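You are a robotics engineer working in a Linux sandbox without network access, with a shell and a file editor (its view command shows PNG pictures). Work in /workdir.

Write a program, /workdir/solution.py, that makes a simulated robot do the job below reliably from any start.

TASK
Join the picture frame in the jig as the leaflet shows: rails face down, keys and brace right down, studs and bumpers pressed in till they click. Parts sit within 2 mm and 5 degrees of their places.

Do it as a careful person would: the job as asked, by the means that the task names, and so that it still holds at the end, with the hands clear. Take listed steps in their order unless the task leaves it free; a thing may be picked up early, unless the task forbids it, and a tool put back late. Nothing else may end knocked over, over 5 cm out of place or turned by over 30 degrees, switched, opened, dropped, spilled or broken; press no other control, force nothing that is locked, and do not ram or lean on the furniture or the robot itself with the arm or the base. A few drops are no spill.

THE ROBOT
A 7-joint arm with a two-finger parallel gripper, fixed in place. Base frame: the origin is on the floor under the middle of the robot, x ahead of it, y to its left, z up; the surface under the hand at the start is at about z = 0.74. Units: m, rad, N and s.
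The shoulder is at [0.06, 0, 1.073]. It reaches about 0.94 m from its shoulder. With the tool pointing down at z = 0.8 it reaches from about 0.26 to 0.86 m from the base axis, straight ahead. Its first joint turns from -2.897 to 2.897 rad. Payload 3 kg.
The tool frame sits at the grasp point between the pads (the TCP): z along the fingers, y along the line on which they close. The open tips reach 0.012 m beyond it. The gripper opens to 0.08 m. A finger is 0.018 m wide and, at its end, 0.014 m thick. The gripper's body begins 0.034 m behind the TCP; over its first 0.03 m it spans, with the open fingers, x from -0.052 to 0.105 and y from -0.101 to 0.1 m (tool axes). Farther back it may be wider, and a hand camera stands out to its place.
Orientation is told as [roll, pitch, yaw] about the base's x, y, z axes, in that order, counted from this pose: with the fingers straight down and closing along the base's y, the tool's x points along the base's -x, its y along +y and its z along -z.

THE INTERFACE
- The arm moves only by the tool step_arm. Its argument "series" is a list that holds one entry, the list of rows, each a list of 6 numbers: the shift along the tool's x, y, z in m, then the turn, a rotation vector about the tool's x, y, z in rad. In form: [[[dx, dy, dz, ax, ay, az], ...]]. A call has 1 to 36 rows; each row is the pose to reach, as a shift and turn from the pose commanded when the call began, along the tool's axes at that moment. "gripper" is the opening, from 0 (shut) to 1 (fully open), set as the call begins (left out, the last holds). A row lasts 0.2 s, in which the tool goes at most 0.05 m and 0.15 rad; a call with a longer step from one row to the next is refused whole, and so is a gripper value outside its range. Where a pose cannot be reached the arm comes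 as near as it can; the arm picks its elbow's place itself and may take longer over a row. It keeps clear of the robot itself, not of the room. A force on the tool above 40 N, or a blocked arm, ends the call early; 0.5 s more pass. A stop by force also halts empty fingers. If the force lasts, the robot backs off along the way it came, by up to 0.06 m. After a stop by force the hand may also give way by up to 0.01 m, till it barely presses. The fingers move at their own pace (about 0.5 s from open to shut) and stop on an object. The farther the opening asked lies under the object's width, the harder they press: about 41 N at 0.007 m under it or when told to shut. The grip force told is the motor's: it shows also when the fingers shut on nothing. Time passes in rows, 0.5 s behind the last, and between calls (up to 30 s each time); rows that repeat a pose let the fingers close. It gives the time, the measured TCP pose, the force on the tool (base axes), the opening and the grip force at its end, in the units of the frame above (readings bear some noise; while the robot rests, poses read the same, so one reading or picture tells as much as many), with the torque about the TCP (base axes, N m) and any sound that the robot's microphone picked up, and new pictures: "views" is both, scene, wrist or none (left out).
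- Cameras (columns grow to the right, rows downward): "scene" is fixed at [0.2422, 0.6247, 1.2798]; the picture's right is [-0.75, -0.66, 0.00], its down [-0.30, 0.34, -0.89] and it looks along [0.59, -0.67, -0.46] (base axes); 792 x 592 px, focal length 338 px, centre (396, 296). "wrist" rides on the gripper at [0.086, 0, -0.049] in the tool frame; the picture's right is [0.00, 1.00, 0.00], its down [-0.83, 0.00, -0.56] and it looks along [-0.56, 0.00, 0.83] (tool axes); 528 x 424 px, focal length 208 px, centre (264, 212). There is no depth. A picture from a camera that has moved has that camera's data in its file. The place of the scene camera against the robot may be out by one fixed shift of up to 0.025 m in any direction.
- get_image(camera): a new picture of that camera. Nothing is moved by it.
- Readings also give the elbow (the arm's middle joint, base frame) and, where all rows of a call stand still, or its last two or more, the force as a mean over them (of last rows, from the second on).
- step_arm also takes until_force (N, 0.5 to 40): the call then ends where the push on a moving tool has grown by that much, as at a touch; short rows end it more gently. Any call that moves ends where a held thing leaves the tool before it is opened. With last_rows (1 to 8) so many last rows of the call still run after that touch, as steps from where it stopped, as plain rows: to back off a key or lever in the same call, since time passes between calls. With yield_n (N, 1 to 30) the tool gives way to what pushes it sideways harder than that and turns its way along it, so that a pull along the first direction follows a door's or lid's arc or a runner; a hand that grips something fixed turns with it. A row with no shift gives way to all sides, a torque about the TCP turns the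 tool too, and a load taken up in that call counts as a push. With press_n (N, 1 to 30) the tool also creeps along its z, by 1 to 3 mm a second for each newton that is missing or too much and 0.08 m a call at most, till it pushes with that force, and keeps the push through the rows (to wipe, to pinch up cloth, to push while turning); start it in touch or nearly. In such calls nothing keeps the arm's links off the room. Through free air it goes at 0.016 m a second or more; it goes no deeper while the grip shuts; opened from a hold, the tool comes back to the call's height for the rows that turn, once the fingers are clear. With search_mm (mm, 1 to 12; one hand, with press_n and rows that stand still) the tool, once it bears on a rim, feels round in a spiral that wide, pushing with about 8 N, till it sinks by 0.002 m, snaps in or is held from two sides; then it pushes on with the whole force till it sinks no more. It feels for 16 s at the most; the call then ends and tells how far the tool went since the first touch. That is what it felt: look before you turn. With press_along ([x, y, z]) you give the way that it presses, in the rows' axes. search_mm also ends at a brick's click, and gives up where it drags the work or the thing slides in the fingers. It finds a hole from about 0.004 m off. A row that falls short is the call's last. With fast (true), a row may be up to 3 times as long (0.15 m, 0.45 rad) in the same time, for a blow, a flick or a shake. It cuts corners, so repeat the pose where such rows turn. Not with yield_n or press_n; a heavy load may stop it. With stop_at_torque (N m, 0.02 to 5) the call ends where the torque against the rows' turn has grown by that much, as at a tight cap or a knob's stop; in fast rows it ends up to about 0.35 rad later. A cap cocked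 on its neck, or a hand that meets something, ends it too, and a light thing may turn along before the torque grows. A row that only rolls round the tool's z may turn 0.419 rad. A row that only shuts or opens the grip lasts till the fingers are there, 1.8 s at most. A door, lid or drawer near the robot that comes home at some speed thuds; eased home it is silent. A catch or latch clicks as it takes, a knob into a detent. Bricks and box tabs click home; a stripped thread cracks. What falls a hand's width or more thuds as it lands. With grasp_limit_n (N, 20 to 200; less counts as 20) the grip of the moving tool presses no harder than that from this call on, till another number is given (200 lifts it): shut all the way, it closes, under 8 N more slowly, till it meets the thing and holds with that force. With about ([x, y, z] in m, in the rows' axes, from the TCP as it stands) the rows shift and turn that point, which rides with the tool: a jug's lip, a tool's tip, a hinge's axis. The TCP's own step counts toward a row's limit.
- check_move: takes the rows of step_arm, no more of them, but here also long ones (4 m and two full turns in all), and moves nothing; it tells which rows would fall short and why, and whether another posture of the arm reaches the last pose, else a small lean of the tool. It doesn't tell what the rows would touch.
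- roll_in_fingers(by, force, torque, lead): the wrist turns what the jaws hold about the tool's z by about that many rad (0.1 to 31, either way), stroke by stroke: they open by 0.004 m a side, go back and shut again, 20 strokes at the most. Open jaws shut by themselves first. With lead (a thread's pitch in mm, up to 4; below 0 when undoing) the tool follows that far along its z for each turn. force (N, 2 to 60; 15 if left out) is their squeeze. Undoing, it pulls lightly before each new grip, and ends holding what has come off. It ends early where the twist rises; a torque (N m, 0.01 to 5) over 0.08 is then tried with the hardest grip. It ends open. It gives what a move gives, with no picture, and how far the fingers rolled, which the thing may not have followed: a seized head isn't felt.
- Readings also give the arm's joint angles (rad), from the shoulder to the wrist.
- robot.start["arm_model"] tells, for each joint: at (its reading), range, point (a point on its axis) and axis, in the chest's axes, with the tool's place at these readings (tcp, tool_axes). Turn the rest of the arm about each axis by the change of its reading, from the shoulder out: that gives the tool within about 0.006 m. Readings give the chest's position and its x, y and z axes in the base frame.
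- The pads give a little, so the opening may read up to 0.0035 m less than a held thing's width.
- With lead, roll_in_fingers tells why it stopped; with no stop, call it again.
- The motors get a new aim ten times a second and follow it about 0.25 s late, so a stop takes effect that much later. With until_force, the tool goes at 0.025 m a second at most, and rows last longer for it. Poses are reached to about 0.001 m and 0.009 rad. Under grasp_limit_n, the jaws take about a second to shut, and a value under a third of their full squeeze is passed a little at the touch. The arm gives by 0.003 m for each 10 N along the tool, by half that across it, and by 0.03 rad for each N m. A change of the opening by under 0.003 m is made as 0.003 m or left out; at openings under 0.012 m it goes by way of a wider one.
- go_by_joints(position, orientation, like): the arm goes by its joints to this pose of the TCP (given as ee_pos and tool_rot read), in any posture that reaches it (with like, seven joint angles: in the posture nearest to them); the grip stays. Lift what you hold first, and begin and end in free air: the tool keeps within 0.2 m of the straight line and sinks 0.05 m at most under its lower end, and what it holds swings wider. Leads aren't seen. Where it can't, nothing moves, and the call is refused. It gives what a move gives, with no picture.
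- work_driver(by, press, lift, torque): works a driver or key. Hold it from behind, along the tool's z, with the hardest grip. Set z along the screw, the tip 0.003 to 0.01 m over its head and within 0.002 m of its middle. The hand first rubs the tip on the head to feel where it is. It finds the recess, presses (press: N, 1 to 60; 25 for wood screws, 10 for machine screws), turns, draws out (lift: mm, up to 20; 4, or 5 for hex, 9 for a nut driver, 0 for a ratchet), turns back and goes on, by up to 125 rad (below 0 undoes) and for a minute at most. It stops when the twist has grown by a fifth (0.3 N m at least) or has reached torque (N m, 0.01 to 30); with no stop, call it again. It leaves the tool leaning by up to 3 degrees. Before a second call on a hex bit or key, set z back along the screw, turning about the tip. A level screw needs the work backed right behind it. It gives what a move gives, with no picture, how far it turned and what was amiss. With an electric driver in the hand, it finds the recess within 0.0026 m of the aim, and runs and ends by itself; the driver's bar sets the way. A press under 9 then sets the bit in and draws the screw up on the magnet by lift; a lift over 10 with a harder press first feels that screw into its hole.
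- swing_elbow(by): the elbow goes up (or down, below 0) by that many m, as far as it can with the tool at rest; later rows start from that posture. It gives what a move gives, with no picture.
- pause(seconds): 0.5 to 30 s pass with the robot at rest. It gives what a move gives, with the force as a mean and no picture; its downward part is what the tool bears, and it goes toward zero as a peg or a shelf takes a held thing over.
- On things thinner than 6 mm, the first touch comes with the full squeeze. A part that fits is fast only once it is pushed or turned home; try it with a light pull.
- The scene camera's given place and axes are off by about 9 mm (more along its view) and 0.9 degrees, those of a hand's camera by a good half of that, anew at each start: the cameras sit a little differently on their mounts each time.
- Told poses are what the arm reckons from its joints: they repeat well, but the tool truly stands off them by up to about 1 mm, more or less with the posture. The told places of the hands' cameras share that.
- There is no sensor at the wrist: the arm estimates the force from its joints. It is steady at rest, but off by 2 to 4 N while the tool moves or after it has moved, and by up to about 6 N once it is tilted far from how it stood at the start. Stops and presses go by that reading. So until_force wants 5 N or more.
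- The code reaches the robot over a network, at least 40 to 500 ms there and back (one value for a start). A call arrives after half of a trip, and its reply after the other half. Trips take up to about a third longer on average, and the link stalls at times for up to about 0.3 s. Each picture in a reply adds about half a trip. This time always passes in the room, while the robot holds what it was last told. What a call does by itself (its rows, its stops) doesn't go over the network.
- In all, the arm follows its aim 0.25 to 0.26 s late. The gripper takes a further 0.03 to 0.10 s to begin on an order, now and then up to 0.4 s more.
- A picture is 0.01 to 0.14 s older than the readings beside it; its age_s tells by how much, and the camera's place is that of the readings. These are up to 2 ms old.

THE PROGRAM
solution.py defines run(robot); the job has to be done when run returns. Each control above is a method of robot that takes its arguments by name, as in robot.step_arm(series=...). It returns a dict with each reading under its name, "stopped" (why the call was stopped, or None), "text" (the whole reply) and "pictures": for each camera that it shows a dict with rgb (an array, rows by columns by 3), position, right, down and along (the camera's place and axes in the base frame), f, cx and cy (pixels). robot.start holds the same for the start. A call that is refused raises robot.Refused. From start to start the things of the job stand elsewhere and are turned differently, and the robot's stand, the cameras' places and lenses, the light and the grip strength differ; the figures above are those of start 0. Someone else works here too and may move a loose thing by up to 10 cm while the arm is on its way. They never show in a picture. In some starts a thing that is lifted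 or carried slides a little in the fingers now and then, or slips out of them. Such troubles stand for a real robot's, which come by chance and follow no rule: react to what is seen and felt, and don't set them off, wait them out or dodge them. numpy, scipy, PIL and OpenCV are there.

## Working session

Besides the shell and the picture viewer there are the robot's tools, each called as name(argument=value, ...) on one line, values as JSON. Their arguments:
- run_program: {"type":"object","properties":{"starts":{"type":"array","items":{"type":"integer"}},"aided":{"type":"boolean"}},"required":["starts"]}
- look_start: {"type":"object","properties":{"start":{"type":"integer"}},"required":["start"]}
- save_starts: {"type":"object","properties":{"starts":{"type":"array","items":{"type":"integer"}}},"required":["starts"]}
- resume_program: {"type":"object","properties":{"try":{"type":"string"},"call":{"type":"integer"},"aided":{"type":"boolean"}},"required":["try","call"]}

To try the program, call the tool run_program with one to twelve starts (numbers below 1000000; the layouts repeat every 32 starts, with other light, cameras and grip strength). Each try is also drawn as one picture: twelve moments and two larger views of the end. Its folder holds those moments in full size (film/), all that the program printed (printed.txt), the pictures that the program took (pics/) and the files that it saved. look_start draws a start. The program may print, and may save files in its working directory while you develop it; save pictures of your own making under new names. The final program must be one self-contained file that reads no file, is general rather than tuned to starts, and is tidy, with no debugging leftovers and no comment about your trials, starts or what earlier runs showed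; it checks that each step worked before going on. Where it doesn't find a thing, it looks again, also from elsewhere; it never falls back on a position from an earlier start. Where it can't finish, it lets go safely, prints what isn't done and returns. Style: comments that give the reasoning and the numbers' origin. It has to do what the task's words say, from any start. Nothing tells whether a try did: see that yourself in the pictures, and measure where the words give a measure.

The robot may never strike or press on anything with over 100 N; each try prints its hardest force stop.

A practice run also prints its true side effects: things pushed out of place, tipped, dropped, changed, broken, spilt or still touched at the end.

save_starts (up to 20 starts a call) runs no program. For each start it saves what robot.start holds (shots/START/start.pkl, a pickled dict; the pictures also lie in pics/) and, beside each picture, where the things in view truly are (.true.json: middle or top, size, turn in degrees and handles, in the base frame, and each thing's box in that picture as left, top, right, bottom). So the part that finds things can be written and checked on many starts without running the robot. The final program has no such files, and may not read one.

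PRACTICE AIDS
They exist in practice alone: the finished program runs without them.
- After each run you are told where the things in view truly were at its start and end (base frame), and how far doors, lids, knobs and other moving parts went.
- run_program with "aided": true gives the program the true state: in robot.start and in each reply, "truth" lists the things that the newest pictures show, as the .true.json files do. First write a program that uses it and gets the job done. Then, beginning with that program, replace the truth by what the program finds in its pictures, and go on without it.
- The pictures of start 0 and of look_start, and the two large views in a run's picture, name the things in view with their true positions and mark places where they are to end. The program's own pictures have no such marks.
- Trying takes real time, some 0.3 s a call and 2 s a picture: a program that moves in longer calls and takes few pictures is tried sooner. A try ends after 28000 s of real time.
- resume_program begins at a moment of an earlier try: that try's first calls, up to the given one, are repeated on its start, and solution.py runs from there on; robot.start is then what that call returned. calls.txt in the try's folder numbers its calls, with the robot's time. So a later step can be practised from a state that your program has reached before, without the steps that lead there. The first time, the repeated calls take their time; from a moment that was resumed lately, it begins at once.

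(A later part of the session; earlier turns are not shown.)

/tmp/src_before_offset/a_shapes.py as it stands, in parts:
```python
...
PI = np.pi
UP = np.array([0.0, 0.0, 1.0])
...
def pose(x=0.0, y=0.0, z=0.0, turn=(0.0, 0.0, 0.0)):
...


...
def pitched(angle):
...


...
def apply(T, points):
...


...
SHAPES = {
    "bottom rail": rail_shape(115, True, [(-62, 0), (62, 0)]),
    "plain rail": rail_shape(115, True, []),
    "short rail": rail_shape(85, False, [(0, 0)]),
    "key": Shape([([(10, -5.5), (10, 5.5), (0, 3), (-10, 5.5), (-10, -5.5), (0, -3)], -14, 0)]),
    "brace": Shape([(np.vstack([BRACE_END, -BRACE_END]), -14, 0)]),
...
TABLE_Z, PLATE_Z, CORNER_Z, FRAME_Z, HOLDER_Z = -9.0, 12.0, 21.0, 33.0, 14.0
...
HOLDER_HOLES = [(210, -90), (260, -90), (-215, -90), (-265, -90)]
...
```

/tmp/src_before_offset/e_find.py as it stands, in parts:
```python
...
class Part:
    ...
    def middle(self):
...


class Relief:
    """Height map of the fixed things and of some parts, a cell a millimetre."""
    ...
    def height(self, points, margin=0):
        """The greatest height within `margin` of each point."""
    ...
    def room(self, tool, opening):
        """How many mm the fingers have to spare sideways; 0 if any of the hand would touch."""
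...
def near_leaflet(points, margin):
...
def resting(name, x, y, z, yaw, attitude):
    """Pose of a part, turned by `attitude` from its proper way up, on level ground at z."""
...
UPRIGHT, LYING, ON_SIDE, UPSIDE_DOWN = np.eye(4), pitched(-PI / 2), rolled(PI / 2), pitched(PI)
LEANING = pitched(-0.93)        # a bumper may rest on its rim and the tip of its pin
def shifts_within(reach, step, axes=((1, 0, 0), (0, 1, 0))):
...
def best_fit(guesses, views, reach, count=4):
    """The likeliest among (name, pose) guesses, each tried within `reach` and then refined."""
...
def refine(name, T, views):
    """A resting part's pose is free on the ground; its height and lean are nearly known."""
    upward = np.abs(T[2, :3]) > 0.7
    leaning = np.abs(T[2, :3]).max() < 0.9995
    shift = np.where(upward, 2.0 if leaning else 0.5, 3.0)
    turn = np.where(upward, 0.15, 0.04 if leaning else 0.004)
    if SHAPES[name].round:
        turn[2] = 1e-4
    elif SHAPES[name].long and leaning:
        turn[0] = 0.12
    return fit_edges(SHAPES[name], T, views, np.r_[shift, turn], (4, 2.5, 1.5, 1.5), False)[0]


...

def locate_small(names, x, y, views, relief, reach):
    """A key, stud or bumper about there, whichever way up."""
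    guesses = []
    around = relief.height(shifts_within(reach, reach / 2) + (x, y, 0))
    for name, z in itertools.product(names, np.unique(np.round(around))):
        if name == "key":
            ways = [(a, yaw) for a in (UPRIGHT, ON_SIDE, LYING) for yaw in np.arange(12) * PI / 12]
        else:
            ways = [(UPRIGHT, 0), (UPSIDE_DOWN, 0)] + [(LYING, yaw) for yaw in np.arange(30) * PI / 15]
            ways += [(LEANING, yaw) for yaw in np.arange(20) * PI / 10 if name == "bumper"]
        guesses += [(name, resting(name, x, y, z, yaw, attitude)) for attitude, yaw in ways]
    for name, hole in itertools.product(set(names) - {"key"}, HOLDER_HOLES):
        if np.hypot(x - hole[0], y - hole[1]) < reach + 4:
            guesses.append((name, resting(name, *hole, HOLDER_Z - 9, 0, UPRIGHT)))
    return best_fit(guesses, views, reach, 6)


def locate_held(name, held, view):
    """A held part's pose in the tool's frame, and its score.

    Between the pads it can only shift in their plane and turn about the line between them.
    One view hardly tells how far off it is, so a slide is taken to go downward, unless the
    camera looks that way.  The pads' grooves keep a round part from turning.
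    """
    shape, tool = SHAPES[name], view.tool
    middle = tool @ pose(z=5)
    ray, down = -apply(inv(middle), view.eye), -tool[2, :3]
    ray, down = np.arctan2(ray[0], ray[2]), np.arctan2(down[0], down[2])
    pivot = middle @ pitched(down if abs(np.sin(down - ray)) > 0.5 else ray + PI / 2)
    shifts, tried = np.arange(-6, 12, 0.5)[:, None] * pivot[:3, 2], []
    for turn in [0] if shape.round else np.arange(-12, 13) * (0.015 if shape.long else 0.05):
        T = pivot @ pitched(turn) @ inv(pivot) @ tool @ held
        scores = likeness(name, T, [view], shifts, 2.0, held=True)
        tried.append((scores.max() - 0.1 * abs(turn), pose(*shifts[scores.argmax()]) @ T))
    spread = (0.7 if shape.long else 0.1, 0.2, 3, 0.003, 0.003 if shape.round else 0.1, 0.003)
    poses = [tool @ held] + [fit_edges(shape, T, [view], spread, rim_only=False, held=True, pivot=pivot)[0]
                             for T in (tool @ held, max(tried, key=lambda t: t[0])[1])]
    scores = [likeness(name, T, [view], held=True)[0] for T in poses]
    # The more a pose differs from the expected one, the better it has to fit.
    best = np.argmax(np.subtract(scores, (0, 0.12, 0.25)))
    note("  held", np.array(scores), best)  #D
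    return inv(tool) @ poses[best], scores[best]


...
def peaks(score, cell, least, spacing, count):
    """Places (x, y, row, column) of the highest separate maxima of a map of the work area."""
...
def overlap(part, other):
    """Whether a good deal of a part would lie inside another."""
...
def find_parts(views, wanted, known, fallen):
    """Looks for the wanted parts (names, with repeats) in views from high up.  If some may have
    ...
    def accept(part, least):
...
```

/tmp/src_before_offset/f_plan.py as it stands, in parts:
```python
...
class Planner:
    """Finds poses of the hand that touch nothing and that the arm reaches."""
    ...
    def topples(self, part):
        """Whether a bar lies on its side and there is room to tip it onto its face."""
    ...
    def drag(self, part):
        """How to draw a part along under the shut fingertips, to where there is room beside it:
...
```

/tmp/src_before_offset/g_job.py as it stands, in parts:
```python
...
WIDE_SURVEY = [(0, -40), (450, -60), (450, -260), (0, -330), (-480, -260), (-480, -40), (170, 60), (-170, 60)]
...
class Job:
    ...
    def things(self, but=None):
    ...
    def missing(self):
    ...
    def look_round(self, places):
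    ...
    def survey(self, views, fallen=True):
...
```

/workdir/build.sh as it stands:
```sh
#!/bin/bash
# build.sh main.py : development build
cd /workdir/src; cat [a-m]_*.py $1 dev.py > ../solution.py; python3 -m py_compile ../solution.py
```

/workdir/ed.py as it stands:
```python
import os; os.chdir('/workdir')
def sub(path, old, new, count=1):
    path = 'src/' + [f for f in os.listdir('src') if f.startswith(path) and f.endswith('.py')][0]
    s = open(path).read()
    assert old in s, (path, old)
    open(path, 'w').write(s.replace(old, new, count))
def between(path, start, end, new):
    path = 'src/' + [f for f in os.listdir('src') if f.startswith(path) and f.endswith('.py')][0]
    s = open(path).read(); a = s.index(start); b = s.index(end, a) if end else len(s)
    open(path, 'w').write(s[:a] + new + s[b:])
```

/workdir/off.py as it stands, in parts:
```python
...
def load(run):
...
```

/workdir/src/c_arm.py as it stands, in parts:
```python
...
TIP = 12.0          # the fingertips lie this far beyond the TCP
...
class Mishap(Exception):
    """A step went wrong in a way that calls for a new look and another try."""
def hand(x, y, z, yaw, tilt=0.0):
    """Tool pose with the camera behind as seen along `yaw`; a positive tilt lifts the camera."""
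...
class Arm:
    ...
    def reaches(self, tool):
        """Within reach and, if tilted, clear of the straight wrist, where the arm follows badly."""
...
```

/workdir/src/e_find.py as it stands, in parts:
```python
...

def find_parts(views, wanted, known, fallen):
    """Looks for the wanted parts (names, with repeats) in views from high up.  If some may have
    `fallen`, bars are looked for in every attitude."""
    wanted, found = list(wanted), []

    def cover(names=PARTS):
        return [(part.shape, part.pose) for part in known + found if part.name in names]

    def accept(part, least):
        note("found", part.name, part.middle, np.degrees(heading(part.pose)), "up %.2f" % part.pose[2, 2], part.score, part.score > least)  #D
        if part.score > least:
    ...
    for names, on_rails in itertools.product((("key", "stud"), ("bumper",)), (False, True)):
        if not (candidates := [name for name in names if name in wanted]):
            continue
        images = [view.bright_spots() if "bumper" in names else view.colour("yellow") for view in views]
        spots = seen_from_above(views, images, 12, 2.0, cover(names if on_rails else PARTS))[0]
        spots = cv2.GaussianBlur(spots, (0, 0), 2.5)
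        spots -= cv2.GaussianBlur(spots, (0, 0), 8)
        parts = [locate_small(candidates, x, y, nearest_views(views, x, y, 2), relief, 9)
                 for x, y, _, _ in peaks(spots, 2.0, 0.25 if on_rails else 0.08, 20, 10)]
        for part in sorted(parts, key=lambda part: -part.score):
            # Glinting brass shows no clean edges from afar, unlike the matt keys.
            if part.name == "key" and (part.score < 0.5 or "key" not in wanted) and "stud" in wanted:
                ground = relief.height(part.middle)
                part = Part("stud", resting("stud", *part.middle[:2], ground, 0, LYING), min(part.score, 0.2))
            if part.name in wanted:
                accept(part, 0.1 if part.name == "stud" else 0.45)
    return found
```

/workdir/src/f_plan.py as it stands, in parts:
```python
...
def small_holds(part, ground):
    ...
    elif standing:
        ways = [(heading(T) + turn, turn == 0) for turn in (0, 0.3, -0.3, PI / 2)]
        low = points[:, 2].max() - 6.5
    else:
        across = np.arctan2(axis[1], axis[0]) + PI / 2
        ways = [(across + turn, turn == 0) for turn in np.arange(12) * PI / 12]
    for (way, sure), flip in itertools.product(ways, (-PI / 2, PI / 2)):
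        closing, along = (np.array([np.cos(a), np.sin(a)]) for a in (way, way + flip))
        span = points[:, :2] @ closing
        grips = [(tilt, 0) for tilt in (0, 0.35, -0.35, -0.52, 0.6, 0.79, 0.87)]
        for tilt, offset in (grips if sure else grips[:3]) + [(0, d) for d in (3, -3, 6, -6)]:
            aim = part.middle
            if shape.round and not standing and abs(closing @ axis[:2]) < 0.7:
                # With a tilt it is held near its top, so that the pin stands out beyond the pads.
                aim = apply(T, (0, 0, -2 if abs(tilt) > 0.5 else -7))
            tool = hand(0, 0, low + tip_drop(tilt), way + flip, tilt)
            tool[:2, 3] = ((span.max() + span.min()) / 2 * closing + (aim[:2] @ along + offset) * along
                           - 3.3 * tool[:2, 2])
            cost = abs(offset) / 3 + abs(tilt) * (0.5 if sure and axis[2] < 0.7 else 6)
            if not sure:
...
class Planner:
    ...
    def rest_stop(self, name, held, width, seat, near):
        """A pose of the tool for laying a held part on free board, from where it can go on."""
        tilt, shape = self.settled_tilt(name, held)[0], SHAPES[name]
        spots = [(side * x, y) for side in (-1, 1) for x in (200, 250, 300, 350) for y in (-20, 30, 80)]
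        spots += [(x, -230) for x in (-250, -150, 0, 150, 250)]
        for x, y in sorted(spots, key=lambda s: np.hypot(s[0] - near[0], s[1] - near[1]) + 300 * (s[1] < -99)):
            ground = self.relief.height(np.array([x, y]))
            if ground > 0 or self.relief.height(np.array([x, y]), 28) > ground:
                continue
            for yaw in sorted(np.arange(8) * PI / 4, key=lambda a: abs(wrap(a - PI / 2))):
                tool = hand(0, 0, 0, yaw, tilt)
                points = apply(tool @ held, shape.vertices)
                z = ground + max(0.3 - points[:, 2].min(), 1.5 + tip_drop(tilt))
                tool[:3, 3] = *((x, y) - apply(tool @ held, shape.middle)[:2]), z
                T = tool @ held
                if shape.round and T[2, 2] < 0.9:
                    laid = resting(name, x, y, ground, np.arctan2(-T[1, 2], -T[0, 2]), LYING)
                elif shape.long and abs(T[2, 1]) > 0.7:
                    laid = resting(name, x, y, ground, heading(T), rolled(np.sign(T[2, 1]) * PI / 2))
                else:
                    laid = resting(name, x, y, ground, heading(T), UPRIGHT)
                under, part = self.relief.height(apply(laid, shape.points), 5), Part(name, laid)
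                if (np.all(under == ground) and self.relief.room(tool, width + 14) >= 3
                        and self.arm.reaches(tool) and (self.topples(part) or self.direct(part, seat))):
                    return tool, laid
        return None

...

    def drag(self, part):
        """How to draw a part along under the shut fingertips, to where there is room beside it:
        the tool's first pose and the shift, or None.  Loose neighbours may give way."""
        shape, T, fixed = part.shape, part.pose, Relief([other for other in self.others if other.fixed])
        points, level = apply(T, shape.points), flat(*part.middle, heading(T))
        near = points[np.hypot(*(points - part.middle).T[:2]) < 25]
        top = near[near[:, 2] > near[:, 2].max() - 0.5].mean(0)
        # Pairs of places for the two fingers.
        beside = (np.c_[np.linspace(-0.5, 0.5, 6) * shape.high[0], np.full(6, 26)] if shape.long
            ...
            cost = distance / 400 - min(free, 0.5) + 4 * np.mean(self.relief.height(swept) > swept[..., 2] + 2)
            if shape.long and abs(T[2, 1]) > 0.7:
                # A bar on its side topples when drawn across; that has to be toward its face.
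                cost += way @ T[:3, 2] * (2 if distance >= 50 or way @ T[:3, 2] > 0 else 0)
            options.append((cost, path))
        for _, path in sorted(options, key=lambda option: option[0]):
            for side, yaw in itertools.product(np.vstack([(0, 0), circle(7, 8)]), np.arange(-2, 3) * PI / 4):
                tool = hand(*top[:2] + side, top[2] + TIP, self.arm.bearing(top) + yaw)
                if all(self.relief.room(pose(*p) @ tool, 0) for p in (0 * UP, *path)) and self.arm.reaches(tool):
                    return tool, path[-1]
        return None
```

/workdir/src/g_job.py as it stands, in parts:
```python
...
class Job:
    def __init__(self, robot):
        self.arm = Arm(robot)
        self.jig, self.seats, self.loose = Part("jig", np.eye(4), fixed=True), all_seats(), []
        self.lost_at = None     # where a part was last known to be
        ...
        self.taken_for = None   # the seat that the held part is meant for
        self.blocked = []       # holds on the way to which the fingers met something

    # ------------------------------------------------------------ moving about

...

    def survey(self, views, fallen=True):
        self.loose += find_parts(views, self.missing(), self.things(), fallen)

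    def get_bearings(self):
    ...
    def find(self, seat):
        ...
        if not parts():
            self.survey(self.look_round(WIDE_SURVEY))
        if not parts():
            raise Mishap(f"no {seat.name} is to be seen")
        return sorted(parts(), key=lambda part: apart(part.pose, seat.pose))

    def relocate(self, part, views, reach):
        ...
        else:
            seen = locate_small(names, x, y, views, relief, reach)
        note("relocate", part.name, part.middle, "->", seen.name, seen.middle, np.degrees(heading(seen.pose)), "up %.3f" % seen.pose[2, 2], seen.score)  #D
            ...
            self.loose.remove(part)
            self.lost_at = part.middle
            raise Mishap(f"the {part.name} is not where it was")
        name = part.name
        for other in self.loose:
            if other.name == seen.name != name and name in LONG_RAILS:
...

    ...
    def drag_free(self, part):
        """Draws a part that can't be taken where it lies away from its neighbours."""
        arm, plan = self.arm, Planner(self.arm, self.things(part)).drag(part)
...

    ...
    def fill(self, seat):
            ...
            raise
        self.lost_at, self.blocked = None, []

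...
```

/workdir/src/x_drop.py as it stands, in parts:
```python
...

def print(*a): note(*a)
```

```bash
cd /workdir && python3 - <<'E' 2>&1 | tail -n 20
from ed import *
between('e_', 'def locate_small(', 'def locate_held(', '''def locate_small(names, x, y, views, relief, reach, propped=False):
    """A key, stud or bumper about there, whichever way up."""
    levels = np.unique(np.round(relief.height(shifts_within(reach, reach / 2) + (x, y, 0))))

    def guesses(name, ways):
        return [(name, resting(name, x, y, z, yaw, attitude)) for z in levels for attitude, yaw in ways]

    def round_about(attitudes, count, span=2 * PI):
        return list(itertools.product(attitudes, np.arange(count) * span / count))

    plain, aslant = [], []
    for name in names:
        if name == "key":
            plain += guesses(name, round_about((UPRIGHT, ON_SIDE, LYING), 12, PI))
            aslant += guesses(name, round_about([turn(k * PI / 8) for turn in (pitched, rolled) for k in (1, 2, 3)], 20))
            continue
        plain += guesses(name, [(UPRIGHT, 0), (UPSIDE_DOWN, 0)] + round_about([LYING], 30)
                         + round_about([LEANING] * (name == "bumper"), 20))
        plain += [(name, resting(name, *hole, HOLDER_Z - 9, 0, UPRIGHT)) for hole in HOLDER_HOLES
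                  if np.hypot(x - hole[0], y - hole[1]) < reach + 4]
        aslant += guesses(name, round_about([pitched(k * PI / 9) for k in range(1, 9)], 18))
    part = best_fit(plain, views, reach, 6)
    # Next to a step it may be propped up at any angle.
    if propped and part.score < 0.58:
        other = best_fit(aslant, views, reach, 6)
        part = other if other.score > part.score + 0.08 else part
    return part


''')
sub('e_', '''    elif SHAPES[name].long and leaning:
        turn[0] = 0.12
''', '''    elif SHAPES[name].long and leaning:
        turn[0] = 0.12
''')
sub('e_', '''    turn = np.where(upward, 0.15, 0.04 if leaning else 0.004)
''', '''    turn = np.where(upward, 0.15, 0.12 if leaning else 0.004)
''')
sub('e_', '''        turn[0] = 0.12
''', '''        turn[1:] = np.where(upward[1:], 0.15, 0.04)
''')
sub('g_', 'seen = locate_small(names, x, y, views, relief, reach)', 'seen = locate_small(names, x, y, views, relief, reach, propped=True)')
E
./build.sh; sed -n '/^def refine/,/^def locate_bar/p' src/e_find.py; python3 - <<'E' 2>&1 | tail -n 20
from off import *
arm,L,st,view=load('026_start108')
for calls,r in (([250],8),([255],8),([258,259],3),([266,267],3),([263],8)):
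    t=time.time()
    p=locate_small(['stud'],197,-56,[view(c) for c in calls],Relief([]),r,True)
    print(calls,p.middle.round(1),np.degrees(np.arccos(p.pose[2,2])).round(),round(p.score,2),round(time.time()-t,1))
E
```

```text
def refine(name, T, views):
    """A resting part's pose is free on the ground; its height and lean are nearly known."""
    upward = np.abs(T[2, :3]) > 0.7
    leaning = np.abs(T[2, :3]).max() < 0.9995
    shift = np.where(upward, 2.0 if leaning else 0.5, 3.0)
    turn = np.where(upward, 0.15, 0.12 if leaning else 0.004)
    if SHAPES[name].round:
        turn[2] = 1e-4
    elif SHAPES[name].long and leaning:
        turn[1:] = np.where(upward[1:], 0.15, 0.04)
    return fit_edges(SHAPES[name], T, views, np.r_[shift, turn], (4, 2.5, 1.5, 1.5), False)[0]


def locate_bar(names, x, y, yaw, views, relief, reach, last=None, fallen=False):
#0   fit stu 0.42 1.0, stu 0.25 -0.0, stu 0.20 -1.0, stu 0.09 0.0, stu 0.15 -0.0, stu 0.11 -0.0,
#0   fit stu 0.69 -0.5, stu 0.40 -1.0, stu 0.51 1.0, stu 0.47 -0.8, stu 0.40 -0.9, stu 0.43 -1.0,
[250] [195.6 -61.6  12.3] 118.0 0.69 0.4
#0   fit stu 0.29 1.0, stu 0.18 -1.0, stu 0.27 -0.0, stu 0.11 0.0, stu 0.13 -0.0, stu 0.09 -0.0,
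#0   fit stu 0.72 -0.5, stu 0.43 -0.9, stu 0.33 -1.0, stu 0.49 1.0, stu 0.48 -1.0, stu 0.48 -0.8,
[255] [195.7 -61.7  12.2] 118.0 0.72 0.4
#0   fit stu 0.16 -0.0, stu 0.13 0.0, stu 0.12 0.0, stu 0.10 0.0, stu 0.07 -0.0, stu 0.15 0.0,
#0   fit stu 0.46 0.5, stu 0.32 0.8, stu 0.36 0.5, stu 0.32 0.7, stu 0.30 -0.8, stu 0.21 0.7,
[258, 259] [197.9 -54.4   8.7] 59.0 0.46 0.6
#0   fit stu -0.04 0.0, stu 0.00 0.0, stu -0.05 -0.0, stu -0.03 -1.0, stu -0.07 -0.0, stu -0.08 -0.0,
#0   fit stu 0.28 0.5, stu 0.06 -0.9, stu 0.16 -0.5, stu 0.18 0.5, stu 0.09 -0.2, stu 0.11 -0.9,
[266, 267] [197.7 -54.1   8.6] 61.0 0.28 0.6
#0   fit stu 0.26 1.0, stu 0.12 -1.0, stu 0.23 0.0, stu 0.23 -0.0, stu 0.09 -0.0, stu 0.13 -0.0,
#0   fit stu 0.71 -0.5, stu 0.48 0.9, stu 0.54 -1.0, stu 0.49 -0.8, stu 0.57 1.0, stu 0.55 1.0,
[263] [195.8 -61.5  12.2] 119.0 0.71 0.4
```

```bash
cd /workdir && python3 - <<'E' 2>&1 | tail -n 20
from ed import *
sub('e_', '''def locate_small(names, x, y, views, relief, reach, propped=False):
    """A key, stud or bumper about there, whichever way up."""''', '''def locate_small(names, x, y, views, relief, reach, last=None):
    """A key, stud or bumper about there, whichever way up.  For a close look at a known part,
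    `last` is that part."""''')
sub('e_', '''    plain, aslant = [], []
''', '''    plain, aslant = [(last.name, last.pose)] if last and last.seen_close else [], []
''')
sub('e_', 'if propped and part.score', 'if last and part.score')
sub('g_', 'reach, propped=True)', 'reach, part)')
sub('f_', '''        span = points[:, :2] @ closing
''', '''        span = points[:, :2] @ closing
        # A part that is propped up gets turned, unless the pads meet it squarely.
        sure &= abs(closing @ axis[:2]) < 0.1 if shape.round else np.abs(closing @ T[:2, :2]).max() > 0.99
''')
# phantoms
sub('e_', '''def find_parts(views, wanted, known, fallen):
    """Looks for the wanted parts (names, with repeats) in views from high up.  If some may have
    `fallen`, bars are looked for in every attitude."""''', '''def find_parts(views, wanted, known, fallen, phantoms, lenient):
    """Looks for the wanted parts (names, with repeats) in views from high up, but not at the places
    of `phantoms`.  If some may have `fallen`, bars are looked for in every attitude."""''')
sub('e_', '''                 for x, y, _, _ in peaks(spots, 2.0, 0.25 if on_rails else 0.08, 20, 10)]
''', '''                 for x, y, _, _ in peaks(spots, 2.0, 0.25 if on_rails else 0.08, 20, 10)]
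        parts = [part for part in parts if not any(overlap(part, other) for other in phantoms)]
''')
sub('e_', '''                accept(part, 0.1 if part.name == "stud" else 0.45)
''', '''                # Bright edges of the jig pass for a bumper with up to 0.5.
                accept(part, {"key": 0.45, "stud": 0.1, "bumper": 0.4 if lenient else 0.6}[part.name])
''')
sub('g_', '''    def survey(self, views, fallen=True):
        self.loose += find_parts(views, self.missing(), self.things(), fallen)
''', '''    def survey(self, views, fallen=True, lenient=False):
        self.loose += find_parts(views, self.missing(), self.things(), fallen, self.phantoms, lenient)
''')
sub('g_', '''            self.survey(self.look_round(WIDE_SURVEY))
        if not parts():
''', '''            self.survey(self.look_round(WIDE_SURVEY), lenient=True)
        if not parts():
            self.phantoms = []
''')
sub('g_', '''        self.blocked = []       # holds on the way to which the fingers met something
''', '''        self.blocked = []       # holds on the way to which the fingers met something
        self.phantoms = []      # small parts that were seen from afar, but not in a close look
''')
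sub('g_', '''            self.lost_at = part.middle
            raise Mishap(f"the {part.name} is not where it was")
''', '''            self.lost_at = part.middle
            self.phantoms += [part] * (not part.shape.long)
            raise Mishap(f"the {part.name} is not where it was")
''')
sub('g_', "self.lost_at, self.blocked = None, []", "self.lost_at, self.blocked, self.phantoms = None, [], []")
E
grep -n "topples\|\.drag(" src/*.py
```

```text
src/f_plan.py:241:                        and self.arm.reaches(tool) and (self.topples(part) or self.direct(part, seat))):
src/f_plan.py:255:    def topples(self, part):
src/f_plan.py:257:        plan = part.shape.long and abs(part.pose[2, 1]) > 0.7 and self.drag(part)
src/f_plan.py:284:                # A bar on its side topples when drawn across; that has to be toward its face.
src/g_job.py:225:        if not direct and not planner.topples(part):
src/g_job.py:232:        arm, plan = self.arm, Planner(self.arm, self.things(part)).drag(part)
```

```bash
cd /workdir && python3 - <<'E' 2>&1 | tail -n 20
from ed import *
sub('e_', "if not any(overlap(part, other) for other in phantoms)]", "if sum(overlap(part, other) for other in phantoms) < 2]")
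sub('e_', '''in views from high up, but not at the places
    of `phantoms`.  If some may have `fallen`, bars are looked for in every attitude."""''', '''in views from high up, but not where two
    `phantoms` have been.  If some may have `fallen`, bars are looked for in every attitude."""''')
between('f_', '    def topples(self, part):', '    def drag(self, part):', '''    def draws(self, tool, path):
        """Whether the shut fingers can follow a path of shifts."""
        return all(self.relief.room(pose(*p) @ tool, 0) for p in (0 * UP, *path)) and self.arm.reaches(tool)

    def topple(self, part):
        """How to tip a bar that lies on its side onto its face, given as by `drag`, or None."""
        shape, T = part.shape, part.pose
        if not shape.long or abs(T[2, 1]) < 0.7:
            return None
        points = apply(T, shape.points)
        top = points[np.abs(shape.points[:, 0]) < 45]
        top = top[top[:, 2] > top[:, 2].max() - 1.5]
        for side in (-1, 1) if part.name == "brace" else (-1,):
            way = side * np.r_[T[:2, 2], 0] / np.hypot(*T[:2, 2])
            path = np.arange(5, 51, 5)[:, None] * way
            swept = points + path[:, None]
            if np.any(self.relief.height(swept) > swept[..., 2] + 3) or near_leaflet(swept[-1], 0):
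                continue
            # Pressed in its middle it would only slide, so half of the tips' width overhangs.
            spot = part.middle + way * np.max((top - part.middle) @ way + 4.5)
            for turn in (0, PI):
                tool = hand(*spot[:2], top[:, 2].max() + TIP, np.arctan2(way[1], way[0]) + turn)
                if self.draws(tool, path):
                    return tool, path[-1]
        return None

''')
sub('f_', '''            if shape.long and abs(T[2, 1]) > 0.7:
                # A bar on its side topples when drawn across; that has to be toward its face.
                cost += way @ T[:3, 2] * (2 if distance >= 50 or way @ T[:3, 2] > 0 else 0)
''', '''            # A rail on its side must not be tipped onto its back.
            cost += 2 * max(way @ T[:3, 2], 0) * (shape.long and abs(T[2, 1]) > 0.7)
''')
sub('f_', '''                if all(self.relief.room(pose(*p) @ tool, 0) for p in (0 * UP, *path)) and self.arm.reaches(tool):
''', '''                if self.draws(tool, path):
''')
sub('f_', 'self.topples(part)', 'self.topple(part)')
sub('g_', 'planner.topples(part)', 'planner.topple(part)')
sub('g_', '''        arm, plan = self.arm, Planner(self.arm, self.things(part)).drag(part)
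''', '''        arm, planner = self.arm, Planner(self.arm, self.things(part))
        plan = planner.topple(part) or planner.drag(part)
''')
sub('g_', '''"""Draws a part that can't be taken where it lies away from its neighbours."""''', '''"""Tips over a part that can't be taken as it lies, or draws it away from its neighbours."""''')
sub('f_', "so half of the tips' width overhangs", "so the tips bear on its last 4.5 mm only")
E
python3 resume.py 026_start111 1 2>&1 | tail -n 1 | cut -c1-400
```

```text
[18, 38, 56, 74, 92, 110, 121, 144, 165, 186, 199, 205, 221, 234, 246, 258, 270, 283, 296, 308, 321, 322, 334, 346]
```

```bash
cd /workdir && python3 resume.py 026_start111 221 2>&1 | tail -n 3
```

```text
(no output)
```

resume_program(try="026_start111", call=221, aided=true)

```text
start 111: the program ran to its end; ended at 800 s after 157 calls; force stops 0; side effects: none; picture: runs/027_start111/film.png
truly, at the start (base frame, m): bottom rail middle [0.68, 0.391, 0.759], turned 170.0 degrees; plain rail middle [0.675, 0.296, 0.759], turned 0.0 degrees; short rail middle [0.714, 0.227, 0.759], turned -170.0 degrees; short rail middle [0.725, -0.224, 0.759], turned 0.0 degrees; dovetail key middle [0.56, -0.415, 0.768], turned -90.0 degrees; dovetail key middle [0.61, -0.415, 0.768], turned -90.0 degrees; dovetail key middle [0.66, -0.415, 0.768], turned -90.0 degrees; dovetail key middle [0.71, -0.415, 0.768], turned -90.0 degrees; pine brace middle [0.823, -0.309, 0.756], turned 133.0 degrees; hanging stud middle [0.565, -0.24, 0.766], turned -90.0 degrees; rubber bumper middle [0.523, 0.186, 0.759], turned 31.0 degrees; hanging stud middle [0.542, -0.316, 0.757], turned -173.0 degrees; rubber bumper middle [0.573, 0.128, 0.759], turned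 -168.0 degrees; corner jig middle [0.655, -0.03, 0.759], turned -90.0 degrees
truly, at the end (base frame, m): bottom rail middle [0.586, -0.03, 0.771], turned -90.0 degrees; plain rail middle [0.724, -0.03, 0.771], turned 90.0 degrees; short rail middle [0.655, 0.069, 0.771], turned 180.0 degrees; short rail middle [0.655, -0.128, 0.771], turned 0.0 degrees; dovetail key middle [0.586, 0.069, 0.775], turned -137.0 degrees; dovetail key middle [0.586, -0.128, 0.775], turned -43.0 degrees; dovetail key middle [0.724, 0.069, 0.775], turned -45.0 degrees; dovetail key middle [0.724, -0.128, 0.775], turned -136.0 degrees; pine brace middle [0.655, -0.029, 0.775], turned -90.0 degrees; hanging stud middle [0.655, 0.072, 0.786], turned -75.0 degrees; rubber bumper middle [0.583, -0.092, 0.784], turned 31.0 degrees; hanging stud middle [0.655, -0.131, 0.786], turned -50.0 degrees; rubber bumper middle [0.583, 0.032, 0.784], turned 133.0 degrees; corner jig middle [0.655, -0.03, 0.759], turned -90.0 degrees; green work board middle [0.675, -0.03, 0.751], turned -90.0 degrees; joining leaflet middle [0.945, -0.03, 0.873], turned -90.0 degrees
Trying again: the part slipped out of the fingers.
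```

```bash
cd /workdir && python3 resume.py 026_start108 247 2>&1 | tail -n 3 | cut -c1-300
```

```text
(no output)
```

resume_program(try="026_start108", call=247, aided=true)

```text
start 108: the program ran to its end; ended at 796 s after 133 calls; force stops 0; side effects: none; picture: runs/028_start108/film.png
truly, at the start (base frame, m): bottom rail middle [0.625, 0.421, 0.759], turned 0.0 degrees; plain rail middle [0.625, 0.346, 0.759], turned 0.0 degrees; short rail middle [0.665, 0.271, 0.759], turned 0.0 degrees; short rail middle [0.675, -0.174, 0.759], turned 0.0 degrees; dovetail key middle [0.51, -0.365, 0.768], turned -90.0 degrees; dovetail key middle [0.56, -0.365, 0.768], turned -90.0 degrees; dovetail key middle [0.61, -0.365, 0.768], turned -90.0 degrees; dovetail key middle [0.66, -0.365, 0.768], turned -90.0 degrees; pine brace middle [0.675, -0.265, 0.756], turned -90.0 degrees; hanging stud middle [0.406, -0.161, 0.748], turned 170.0 degrees; rubber bumper middle [0.45, 0.209, 0.75], turned -93.0 degrees; hanging stud middle [0.445, -0.29, 0.752], turned 145.0 degrees; rubber bumper middle [0.428, 0.147, 0.75], turned 7.0 degrees; corner jig middle [0.605, 0.02, 0.759], turned -90.0 degrees; green work board middle [0.625, 0.02, 0.751], turned -90.0 degrees; joining leaflet middle [0.895, 0.02, 0.873], turned -90.0 degrees
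truly, at the end (base frame, m): bottom rail middle [0.536, 0.02, 0.771], turned -90.0 degrees; plain rail middle [0.674, 0.02, 0.771], turned 90.0 degrees; short rail middle [0.605, 0.119, 0.771], turned -180.0 degrees; short rail middle [0.605, -0.08, 0.771], turned 0.0 degrees; dovetail key middle [0.536, -0.079, 0.775], turned -45.0 degrees; dovetail key middle [0.536, 0.119, 0.775], turned -138.0 degrees; dovetail key middle [0.674, 0.119, 0.775], turned -47.0 degrees; dovetail key middle [0.674, -0.08, 0.775], turned -134.0 degrees; pine brace middle [0.605, 0.02, 0.775], turned -90.0 degrees; hanging stud middle [0.605, 0.122, 0.786], turned -62.0 degrees; rubber bumper middle [0.533, 0.082, 0.784], turned -108.0 degrees; hanging stud middle [0.605, -0.082, 0.786], turned 106.0 degrees; rubber bumper middle [0.533, -0.042, 0.784], turned 26.0 degrees; corner jig middle [0.605, 0.02, 0.759], turned -90.0 degrees; green work board middle [0.625, 0.02, 0.751], turned -90.0 degrees; joining leaflet middle [0.895, 0.02, 0.873], turned -90.0 degrees
```

```bash
cd /workdir && python3 resume.py 026_start110 479 2>&1 | tail -n 3 | cut -c1-300
```

```text
(no output)
```

resume_program(try="026_start110", call=479, aided=true)

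```text
start 110: the program ran to its end; ended at 1234 s after 27 calls; force stops 0; side effects: none; picture: runs/029_start110/film.png
truly, at the start (base frame, m): bottom rail middle [0.621, 0.29, 0.759], turned -165.0 degrees; plain rail middle [0.625, 0.196, 0.759], turned 0.0 degrees; short rail middle [0.665, 0.121, 0.759], turned 0.0 degrees; short rail middle [0.675, -0.324, 0.759], turned 0.0 degrees; dovetail key middle [0.51, -0.515, 0.768], turned -90.0 degrees; dovetail key middle [0.56, -0.515, 0.768], turned -90.0 degrees; dovetail key middle [0.61, -0.515, 0.768], turned -90.0 degrees; dovetail key middle [0.66, -0.515, 0.768], turned -90.0 degrees; pine brace middle [0.714, -0.425, 0.756], turned 77.0 degrees; hanging stud middle [0.482, -0.338, 0.757], turned 157.0 degrees; rubber bumper middle [0.416, 0.126, 0.75], turned -25.0 degrees; hanging stud middle [0.442, -0.436, 0.748], turned -83.0 degrees; rubber bumper middle [0.421, 0.047, 0.75], turned 27.0 degrees; corner jig middle [0.605, -0.13, 0.759], turned -90.0 degrees; green work board middle [0.625, -0.13, 0.751], turned -90.0 degrees
truly, at the end (base frame, m): bottom rail middle [0.536, -0.13, 0.771], turned -90.0 degrees; plain rail middle [0.674, -0.13, 0.771], turned 90.0 degrees; short rail middle [0.605, -0.031, 0.771], turned -180.0 degrees; short rail middle [0.605, -0.23, 0.771], turned 0.0 degrees; dovetail key middle [0.536, -0.23, 0.775], turned -46.0 degrees; dovetail key middle [0.536, -0.031, 0.775], turned -135.0 degrees; dovetail key middle [0.675, -0.031, 0.775], turned 136.0 degrees; dovetail key middle [0.674, -0.229, 0.775], turned -131.0 degrees; pine brace middle [0.605, -0.13, 0.775], turned -90.0 degrees; hanging stud middle [0.605, -0.028,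 0.786], turned 6.0 degrees; rubber bumper middle [0.534, -0.192, 0.784], turned 150.0 degrees; hanging stud middle [0.605, -0.232, 0.786], turned -111.0 degrees; rubber bumper middle [0.534, -0.068, 0.784], turned 12.0 degrees; corner jig middle [0.605, -0.13, 0.759], turned -90.0 degrees; green work board middle [0.625, -0.13, 0.751], turned -90.0 degrees; joining leaflet middle [0.895, -0.13, 0.873], turned -90.0 degrees
```

```bash
cd /workdir && ./build.sh && cat t_keys.py && python3 t_keys.py 026 2>&1 | tail -n 40 | cut -c1-250
```

```text
from off import *
rows=[]
for run in sorted(glob.glob('runs/'+sys.argv[1]+'*')):
    try: arm,L,st,view=load(run[5:])
    except Exception: continue
    seats=all_seats()[4:8]; H=[[] for _ in seats]
    for n,(_,k,r) in enumerate(L,1):
        if k.get('press_n',0)==24:
            p=np.array(r['ee_pos']); f=np.array(r['contact_force']); u=(p[:2]-(0.06,0)); u/=np.linalg.norm(u)
            mv=1e3*(p-np.array(L[n-2][2]['ee_pos'])); rows.append((f[:2]@u,f[0]*-u[1]+f[1]*u[0],f[2],mv[:2]@u))
        for t in r.get('truth',[]):
            if 'key' in t['name']:
                c=apply(arm.base,1e3*np.array(t['centre']))
                for k,s in enumerate(seats):
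                    if np.hypot(*(c[:2]-s.pose[:2,3]))<4 and c[2]<28:
                        a=round((t['yaw']+np.degrees(heading(arm.base)-heading(s.pose))+90)%180-90)
                        if not H[k] or H[k][-1][1]!=a: H[k].append((n,a))
    if any(H): print(run[9:], ' | '.join(' '.join('%d:%+d'%h for h in x) for x in H))
print('rad tan z moved', np.mean(rows,0).round(1), np.std(rows,0).round(1))
start108 122:+0 | 143:+0 160:+1 | 161:+0 230:+1 | 208:-1
start109 119:+0 344:-1 409:-2 | 181:+0 | 202:+0 317:-3 318:-2 366:-3 | 248:+0
start110 107:+0 | 128:+1 267:+0 320:-1 339:-3 345:-2 367:-1 | 186:+1 266:+2 268:+3 321:+2 339:+3 340:+2 345:+3 346:+2 | 230:+2 233:+1
start111 105:+0 | 139:+0 | 160:-1 | 181:+0
start112 110:+2 291:+0 428:-1 | 144:+0 367:-1 428:+0 | 191:-1 368:-2 | 245:+0 291:-3 292:-2 368:-1
start113 113:+0 332:-1 437:-2 459:-1 | 131:+0 | 193:+0 278:+2 414:+4 415:+3 | 226:+0 332:+1 363:+4 432:+3
rad tan z moved [-2.7  0.  24.7  0.2] [1.3 0.8 1.  0.2]
```

```bash
cd /workdir && grep -E "^#(27[0-8]|35[5-9]|36[0-3]|40[6-9]|41[0-4]) " runs/026_start113/notes.txt | grep -E "run|touch|press|left|search" | cut -c1-190; echo; grep -E "^#(25[5-9]|26[0-6]) " runs/026_start110/notes.txt | grep -E "run|touch|press|left|search" | cut -c1-190
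```

```text
#270   run 5 [19.8   8.08 64.61] -> [19.87  8.01 64.91] [-0.30 1.70 0.50] 20.90 {}  []
#271   run 3 [ 0.08  0.47 64.89] -> [ 0.08  0.34 65.5 ] [1.40 1.90 -0.20] 20.90 {}  []
#272   run 1 [ 0.22  0.56 60.39] -> [ 0.58  0.7  60.2 ] [-1.00 3.00 0.40] 20.90 {}  []
#273   run 3 [ 0.22  0.56 56.89] -> [ 0.3   0.41 56.3 ] [-1.00 2.60 0.70] 20.90 {}  []
#274   run 2 [ 0.22  0.56 54.39] -> [-0.34  0.91 54.7 ] [-1.50 3.10 0.00] 20.90 {}  []
#275   run 2 [ 0.22  0.56 54.39] -> [ 0.37 -0.08 55.1 ] [-1.50 2.50 0.60] 20.90 {}  []
#276   run 2 [ 0.22  0.56 54.39] -> [-0.62  0.62 53.6 ] [-0.80 1.20 1.80] 20.90 {}  []
#277   run 2 [ 0.22  0.56 54.39] -> [ 1.08  0.63 55.1 ] [-0.60 1.20 1.30] 20.90 {}  []
#278   run 15 [ 0.22  0.56 40.89] -> [-0.05  0.48 40.  ] [2.00 -0.40 1.80] 20.90 {'until_force': 5}  []
#278 left brace -0.89 [0.07 0.27] []
#355   run 2 [-110.04   -2.8    58.78] -> [-110.71   -2.89   59.15] [3.00 2.50 4.00] 14.50 {}  []
#356   run 2 [-110.04   -2.8    58.78] -> [-109.86   -2.18   58.95] [3.00 1.60 3.40] 14.50 {}  []
#357   run 7 [-110.04   -2.8    52.28] -> [-110.21   -2.68   52.35] [2.50 1.60 4.10] 14.50 {'until_force': 7}  []
#357 left stud 0.07 [-0.01 -0.16] []
#358   run 4 [-110.21   -2.68   52.35] -> [-110.21   -2.68   52.35] [2.10 1.80 4.10] 20.60 {'gripper': 0.25625}  []
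#359   run 3 [-110.21   -2.68   77.35] -> [-110.15   -3.03   76.65] [0.50 3.30 2.10] 20.60 {}  []
#360   run 23 [-101.5    0.    76. ] -> [-101.39    0.23   76.25] [-0.90 1.60 0.00] 0.00 {'gripper': 0.0}  []
#361   run 13 [-101.5    0.    58. ] -> [-101.81    0.23   61.95] [-0.20 1.10 2.20] 0.00 {'until_force': 6} stopped in row 13: the force on the tool changed b []
#361 touch 0.95
#362   run 10 [-101.81    0.23   61.95] -> [-101.67    0.24   60.85] [-1.40 -1.90 25.30] 0.00 {'press_n': 24}  [('heard', 'snap')]
#362 pressed 24 -0.15 [-1.40 -1.90 25.30] True
#363   run 6 [-101.67    0.24   90.85] -> [-100.89   -2.38   76.75] [-0.50 0.90 -2.20] 0.00 {}  []
#406   run 2 [111.1    3.15  60.07] -> [110.81   2.8   60.35] [-3.30 -0.60 -1.10] 14.50 {}  []
#407   run 2 [111.1    3.15  60.07] -> [111.66   3.5   59.35] [-4.20 0.30 -1.10] 14.50 {}  []
#408   run 2 [111.1    3.15  60.07] -> [111.03   2.72  60.45] [-3.70 -0.20 -2.50] 14.50 {}  []
#409   run 7 [111.1    3.15  53.57] -> [111.03   3.15  53.55] [-4.00 -1.30 -1.10] 14.50 {'until_force': 7}  []
#409 left stud -0.01 [0.02 0.02] []
#410   run 4 [111.03   3.15  53.55] -> [111.1    3.08  53.65] [-4.20 -1.20 -1.10] 20.30 {'gripper': 0.25625}  []
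#411   run 3 [111.1    3.08  78.65] -> [111.72   3.43  77.95] [-5.10 0.30 -5.50] 20.30 {}  []
#412   run 19 [101.5   0.   76. ] -> [101.05  -0.33  77.05] [-0.20 1.10 0.50] 0.00 {'gripper': 0.0}  []
#413   run 13 [101.5   0.   58. ] -> [101.2   -0.05  61.95] [-0.30 -0.30 2.70] 0.00 {'until_force': 6} stopped in row 12: the force on the tool changed b []
#413 touch 0.95
#414   run 10 [101.2   -0.05  61.95] -> [101.27   0.02  60.65] [-4.20 -3.40 24.50] 0.00 {'press_n': 24}  [('heard', 'snap')]
#414 pressed 24 -0.35 [-4.20 -3.40 24.50] True

#255   run 8 [174.91  49.63  20.02] -> [175.    49.31  20.28] [-1.10 0.00 0.10] 36.40 {'until_force': 8}  []
#256   run 4 [175.    49.31  20.28] -> [175.    49.21  20.38] [-1.40 0.10 0.60] 20.70 {'gripper': 0.0}  []
#257   run 5 [175.    49.21  32.38] -> [174.69  49.9   32.38] [-1.40 0.00 0.20] 20.70 {}  []
#258   run 8 [ 0.   -0.42 64.86] -> [-0.29 -0.65 64.6 ] [-1.30 1.20 0.10] 20.70 {}  []
#259   run 1 [ 0.    0.02 60.36] -> [ 0.22  0.35 60.4 ] [-1.00 1.00 -0.50] 20.70 {}  []
#260   run 3 [ 0.    0.02 56.86] -> [-0.18 -0.74 57.1 ] [0.50 1.10 -0.40] 20.70 {}  []
#261   run 3 [ 0.    0.02 54.36] -> [-0.18  0.96 54.1 ] [-1.60 0.60 0.40] 20.70 {}  []
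#262   run 2 [ 0.    0.02 54.36] -> [ 0.12 -0.44 54.7 ] [-0.70 1.30 -0.50] 20.70 {}  []
#263   run 2 [ 0.    0.02 54.36] -> [ 0.72  0.16 54.2 ] [0.30 1.30 -0.70] 20.70 {}  []
#264   run 2 [ 0.    0.02 54.36] -> [-0.78  0.26 54.2 ] [-0.70 0.10 -0.30] 20.70 {}  []
#265   run 14 [ 0.    0.02 40.86] -> [-0.78  0.56 53.5 ] [-0.30 1.00 1.20] 20.70 {'until_force': 5} stopped in row 4: the force on the tool changed by []
#266   run 12 [-0.7 -0.3 53.5] -> [-0.18 -0.44 49.1 ] [-0.90 0.60 0.40] 20.70 {'press_n': 3.2}  []
#266 searched 8.24 [-0.18 -0.45]
```

```bash
cd /workdir && sed -i "s/^DROP = .*/DROP = {'bottom rail': 0.15, 'plain rail': 0.15, 'short rail': 0.3, 'key': 0.3, 'brace': 0.5, 'stud': 0.25, 'bumper': 0.3}/; s/^def print(\*a): note(\*a)/import builtins as _b\ndef print(*a): (note if _F[0] else _b.print)(*a)/" src/x_drop.py && ./build.sh x_drop.py && echo ok
```

```text
ok
```

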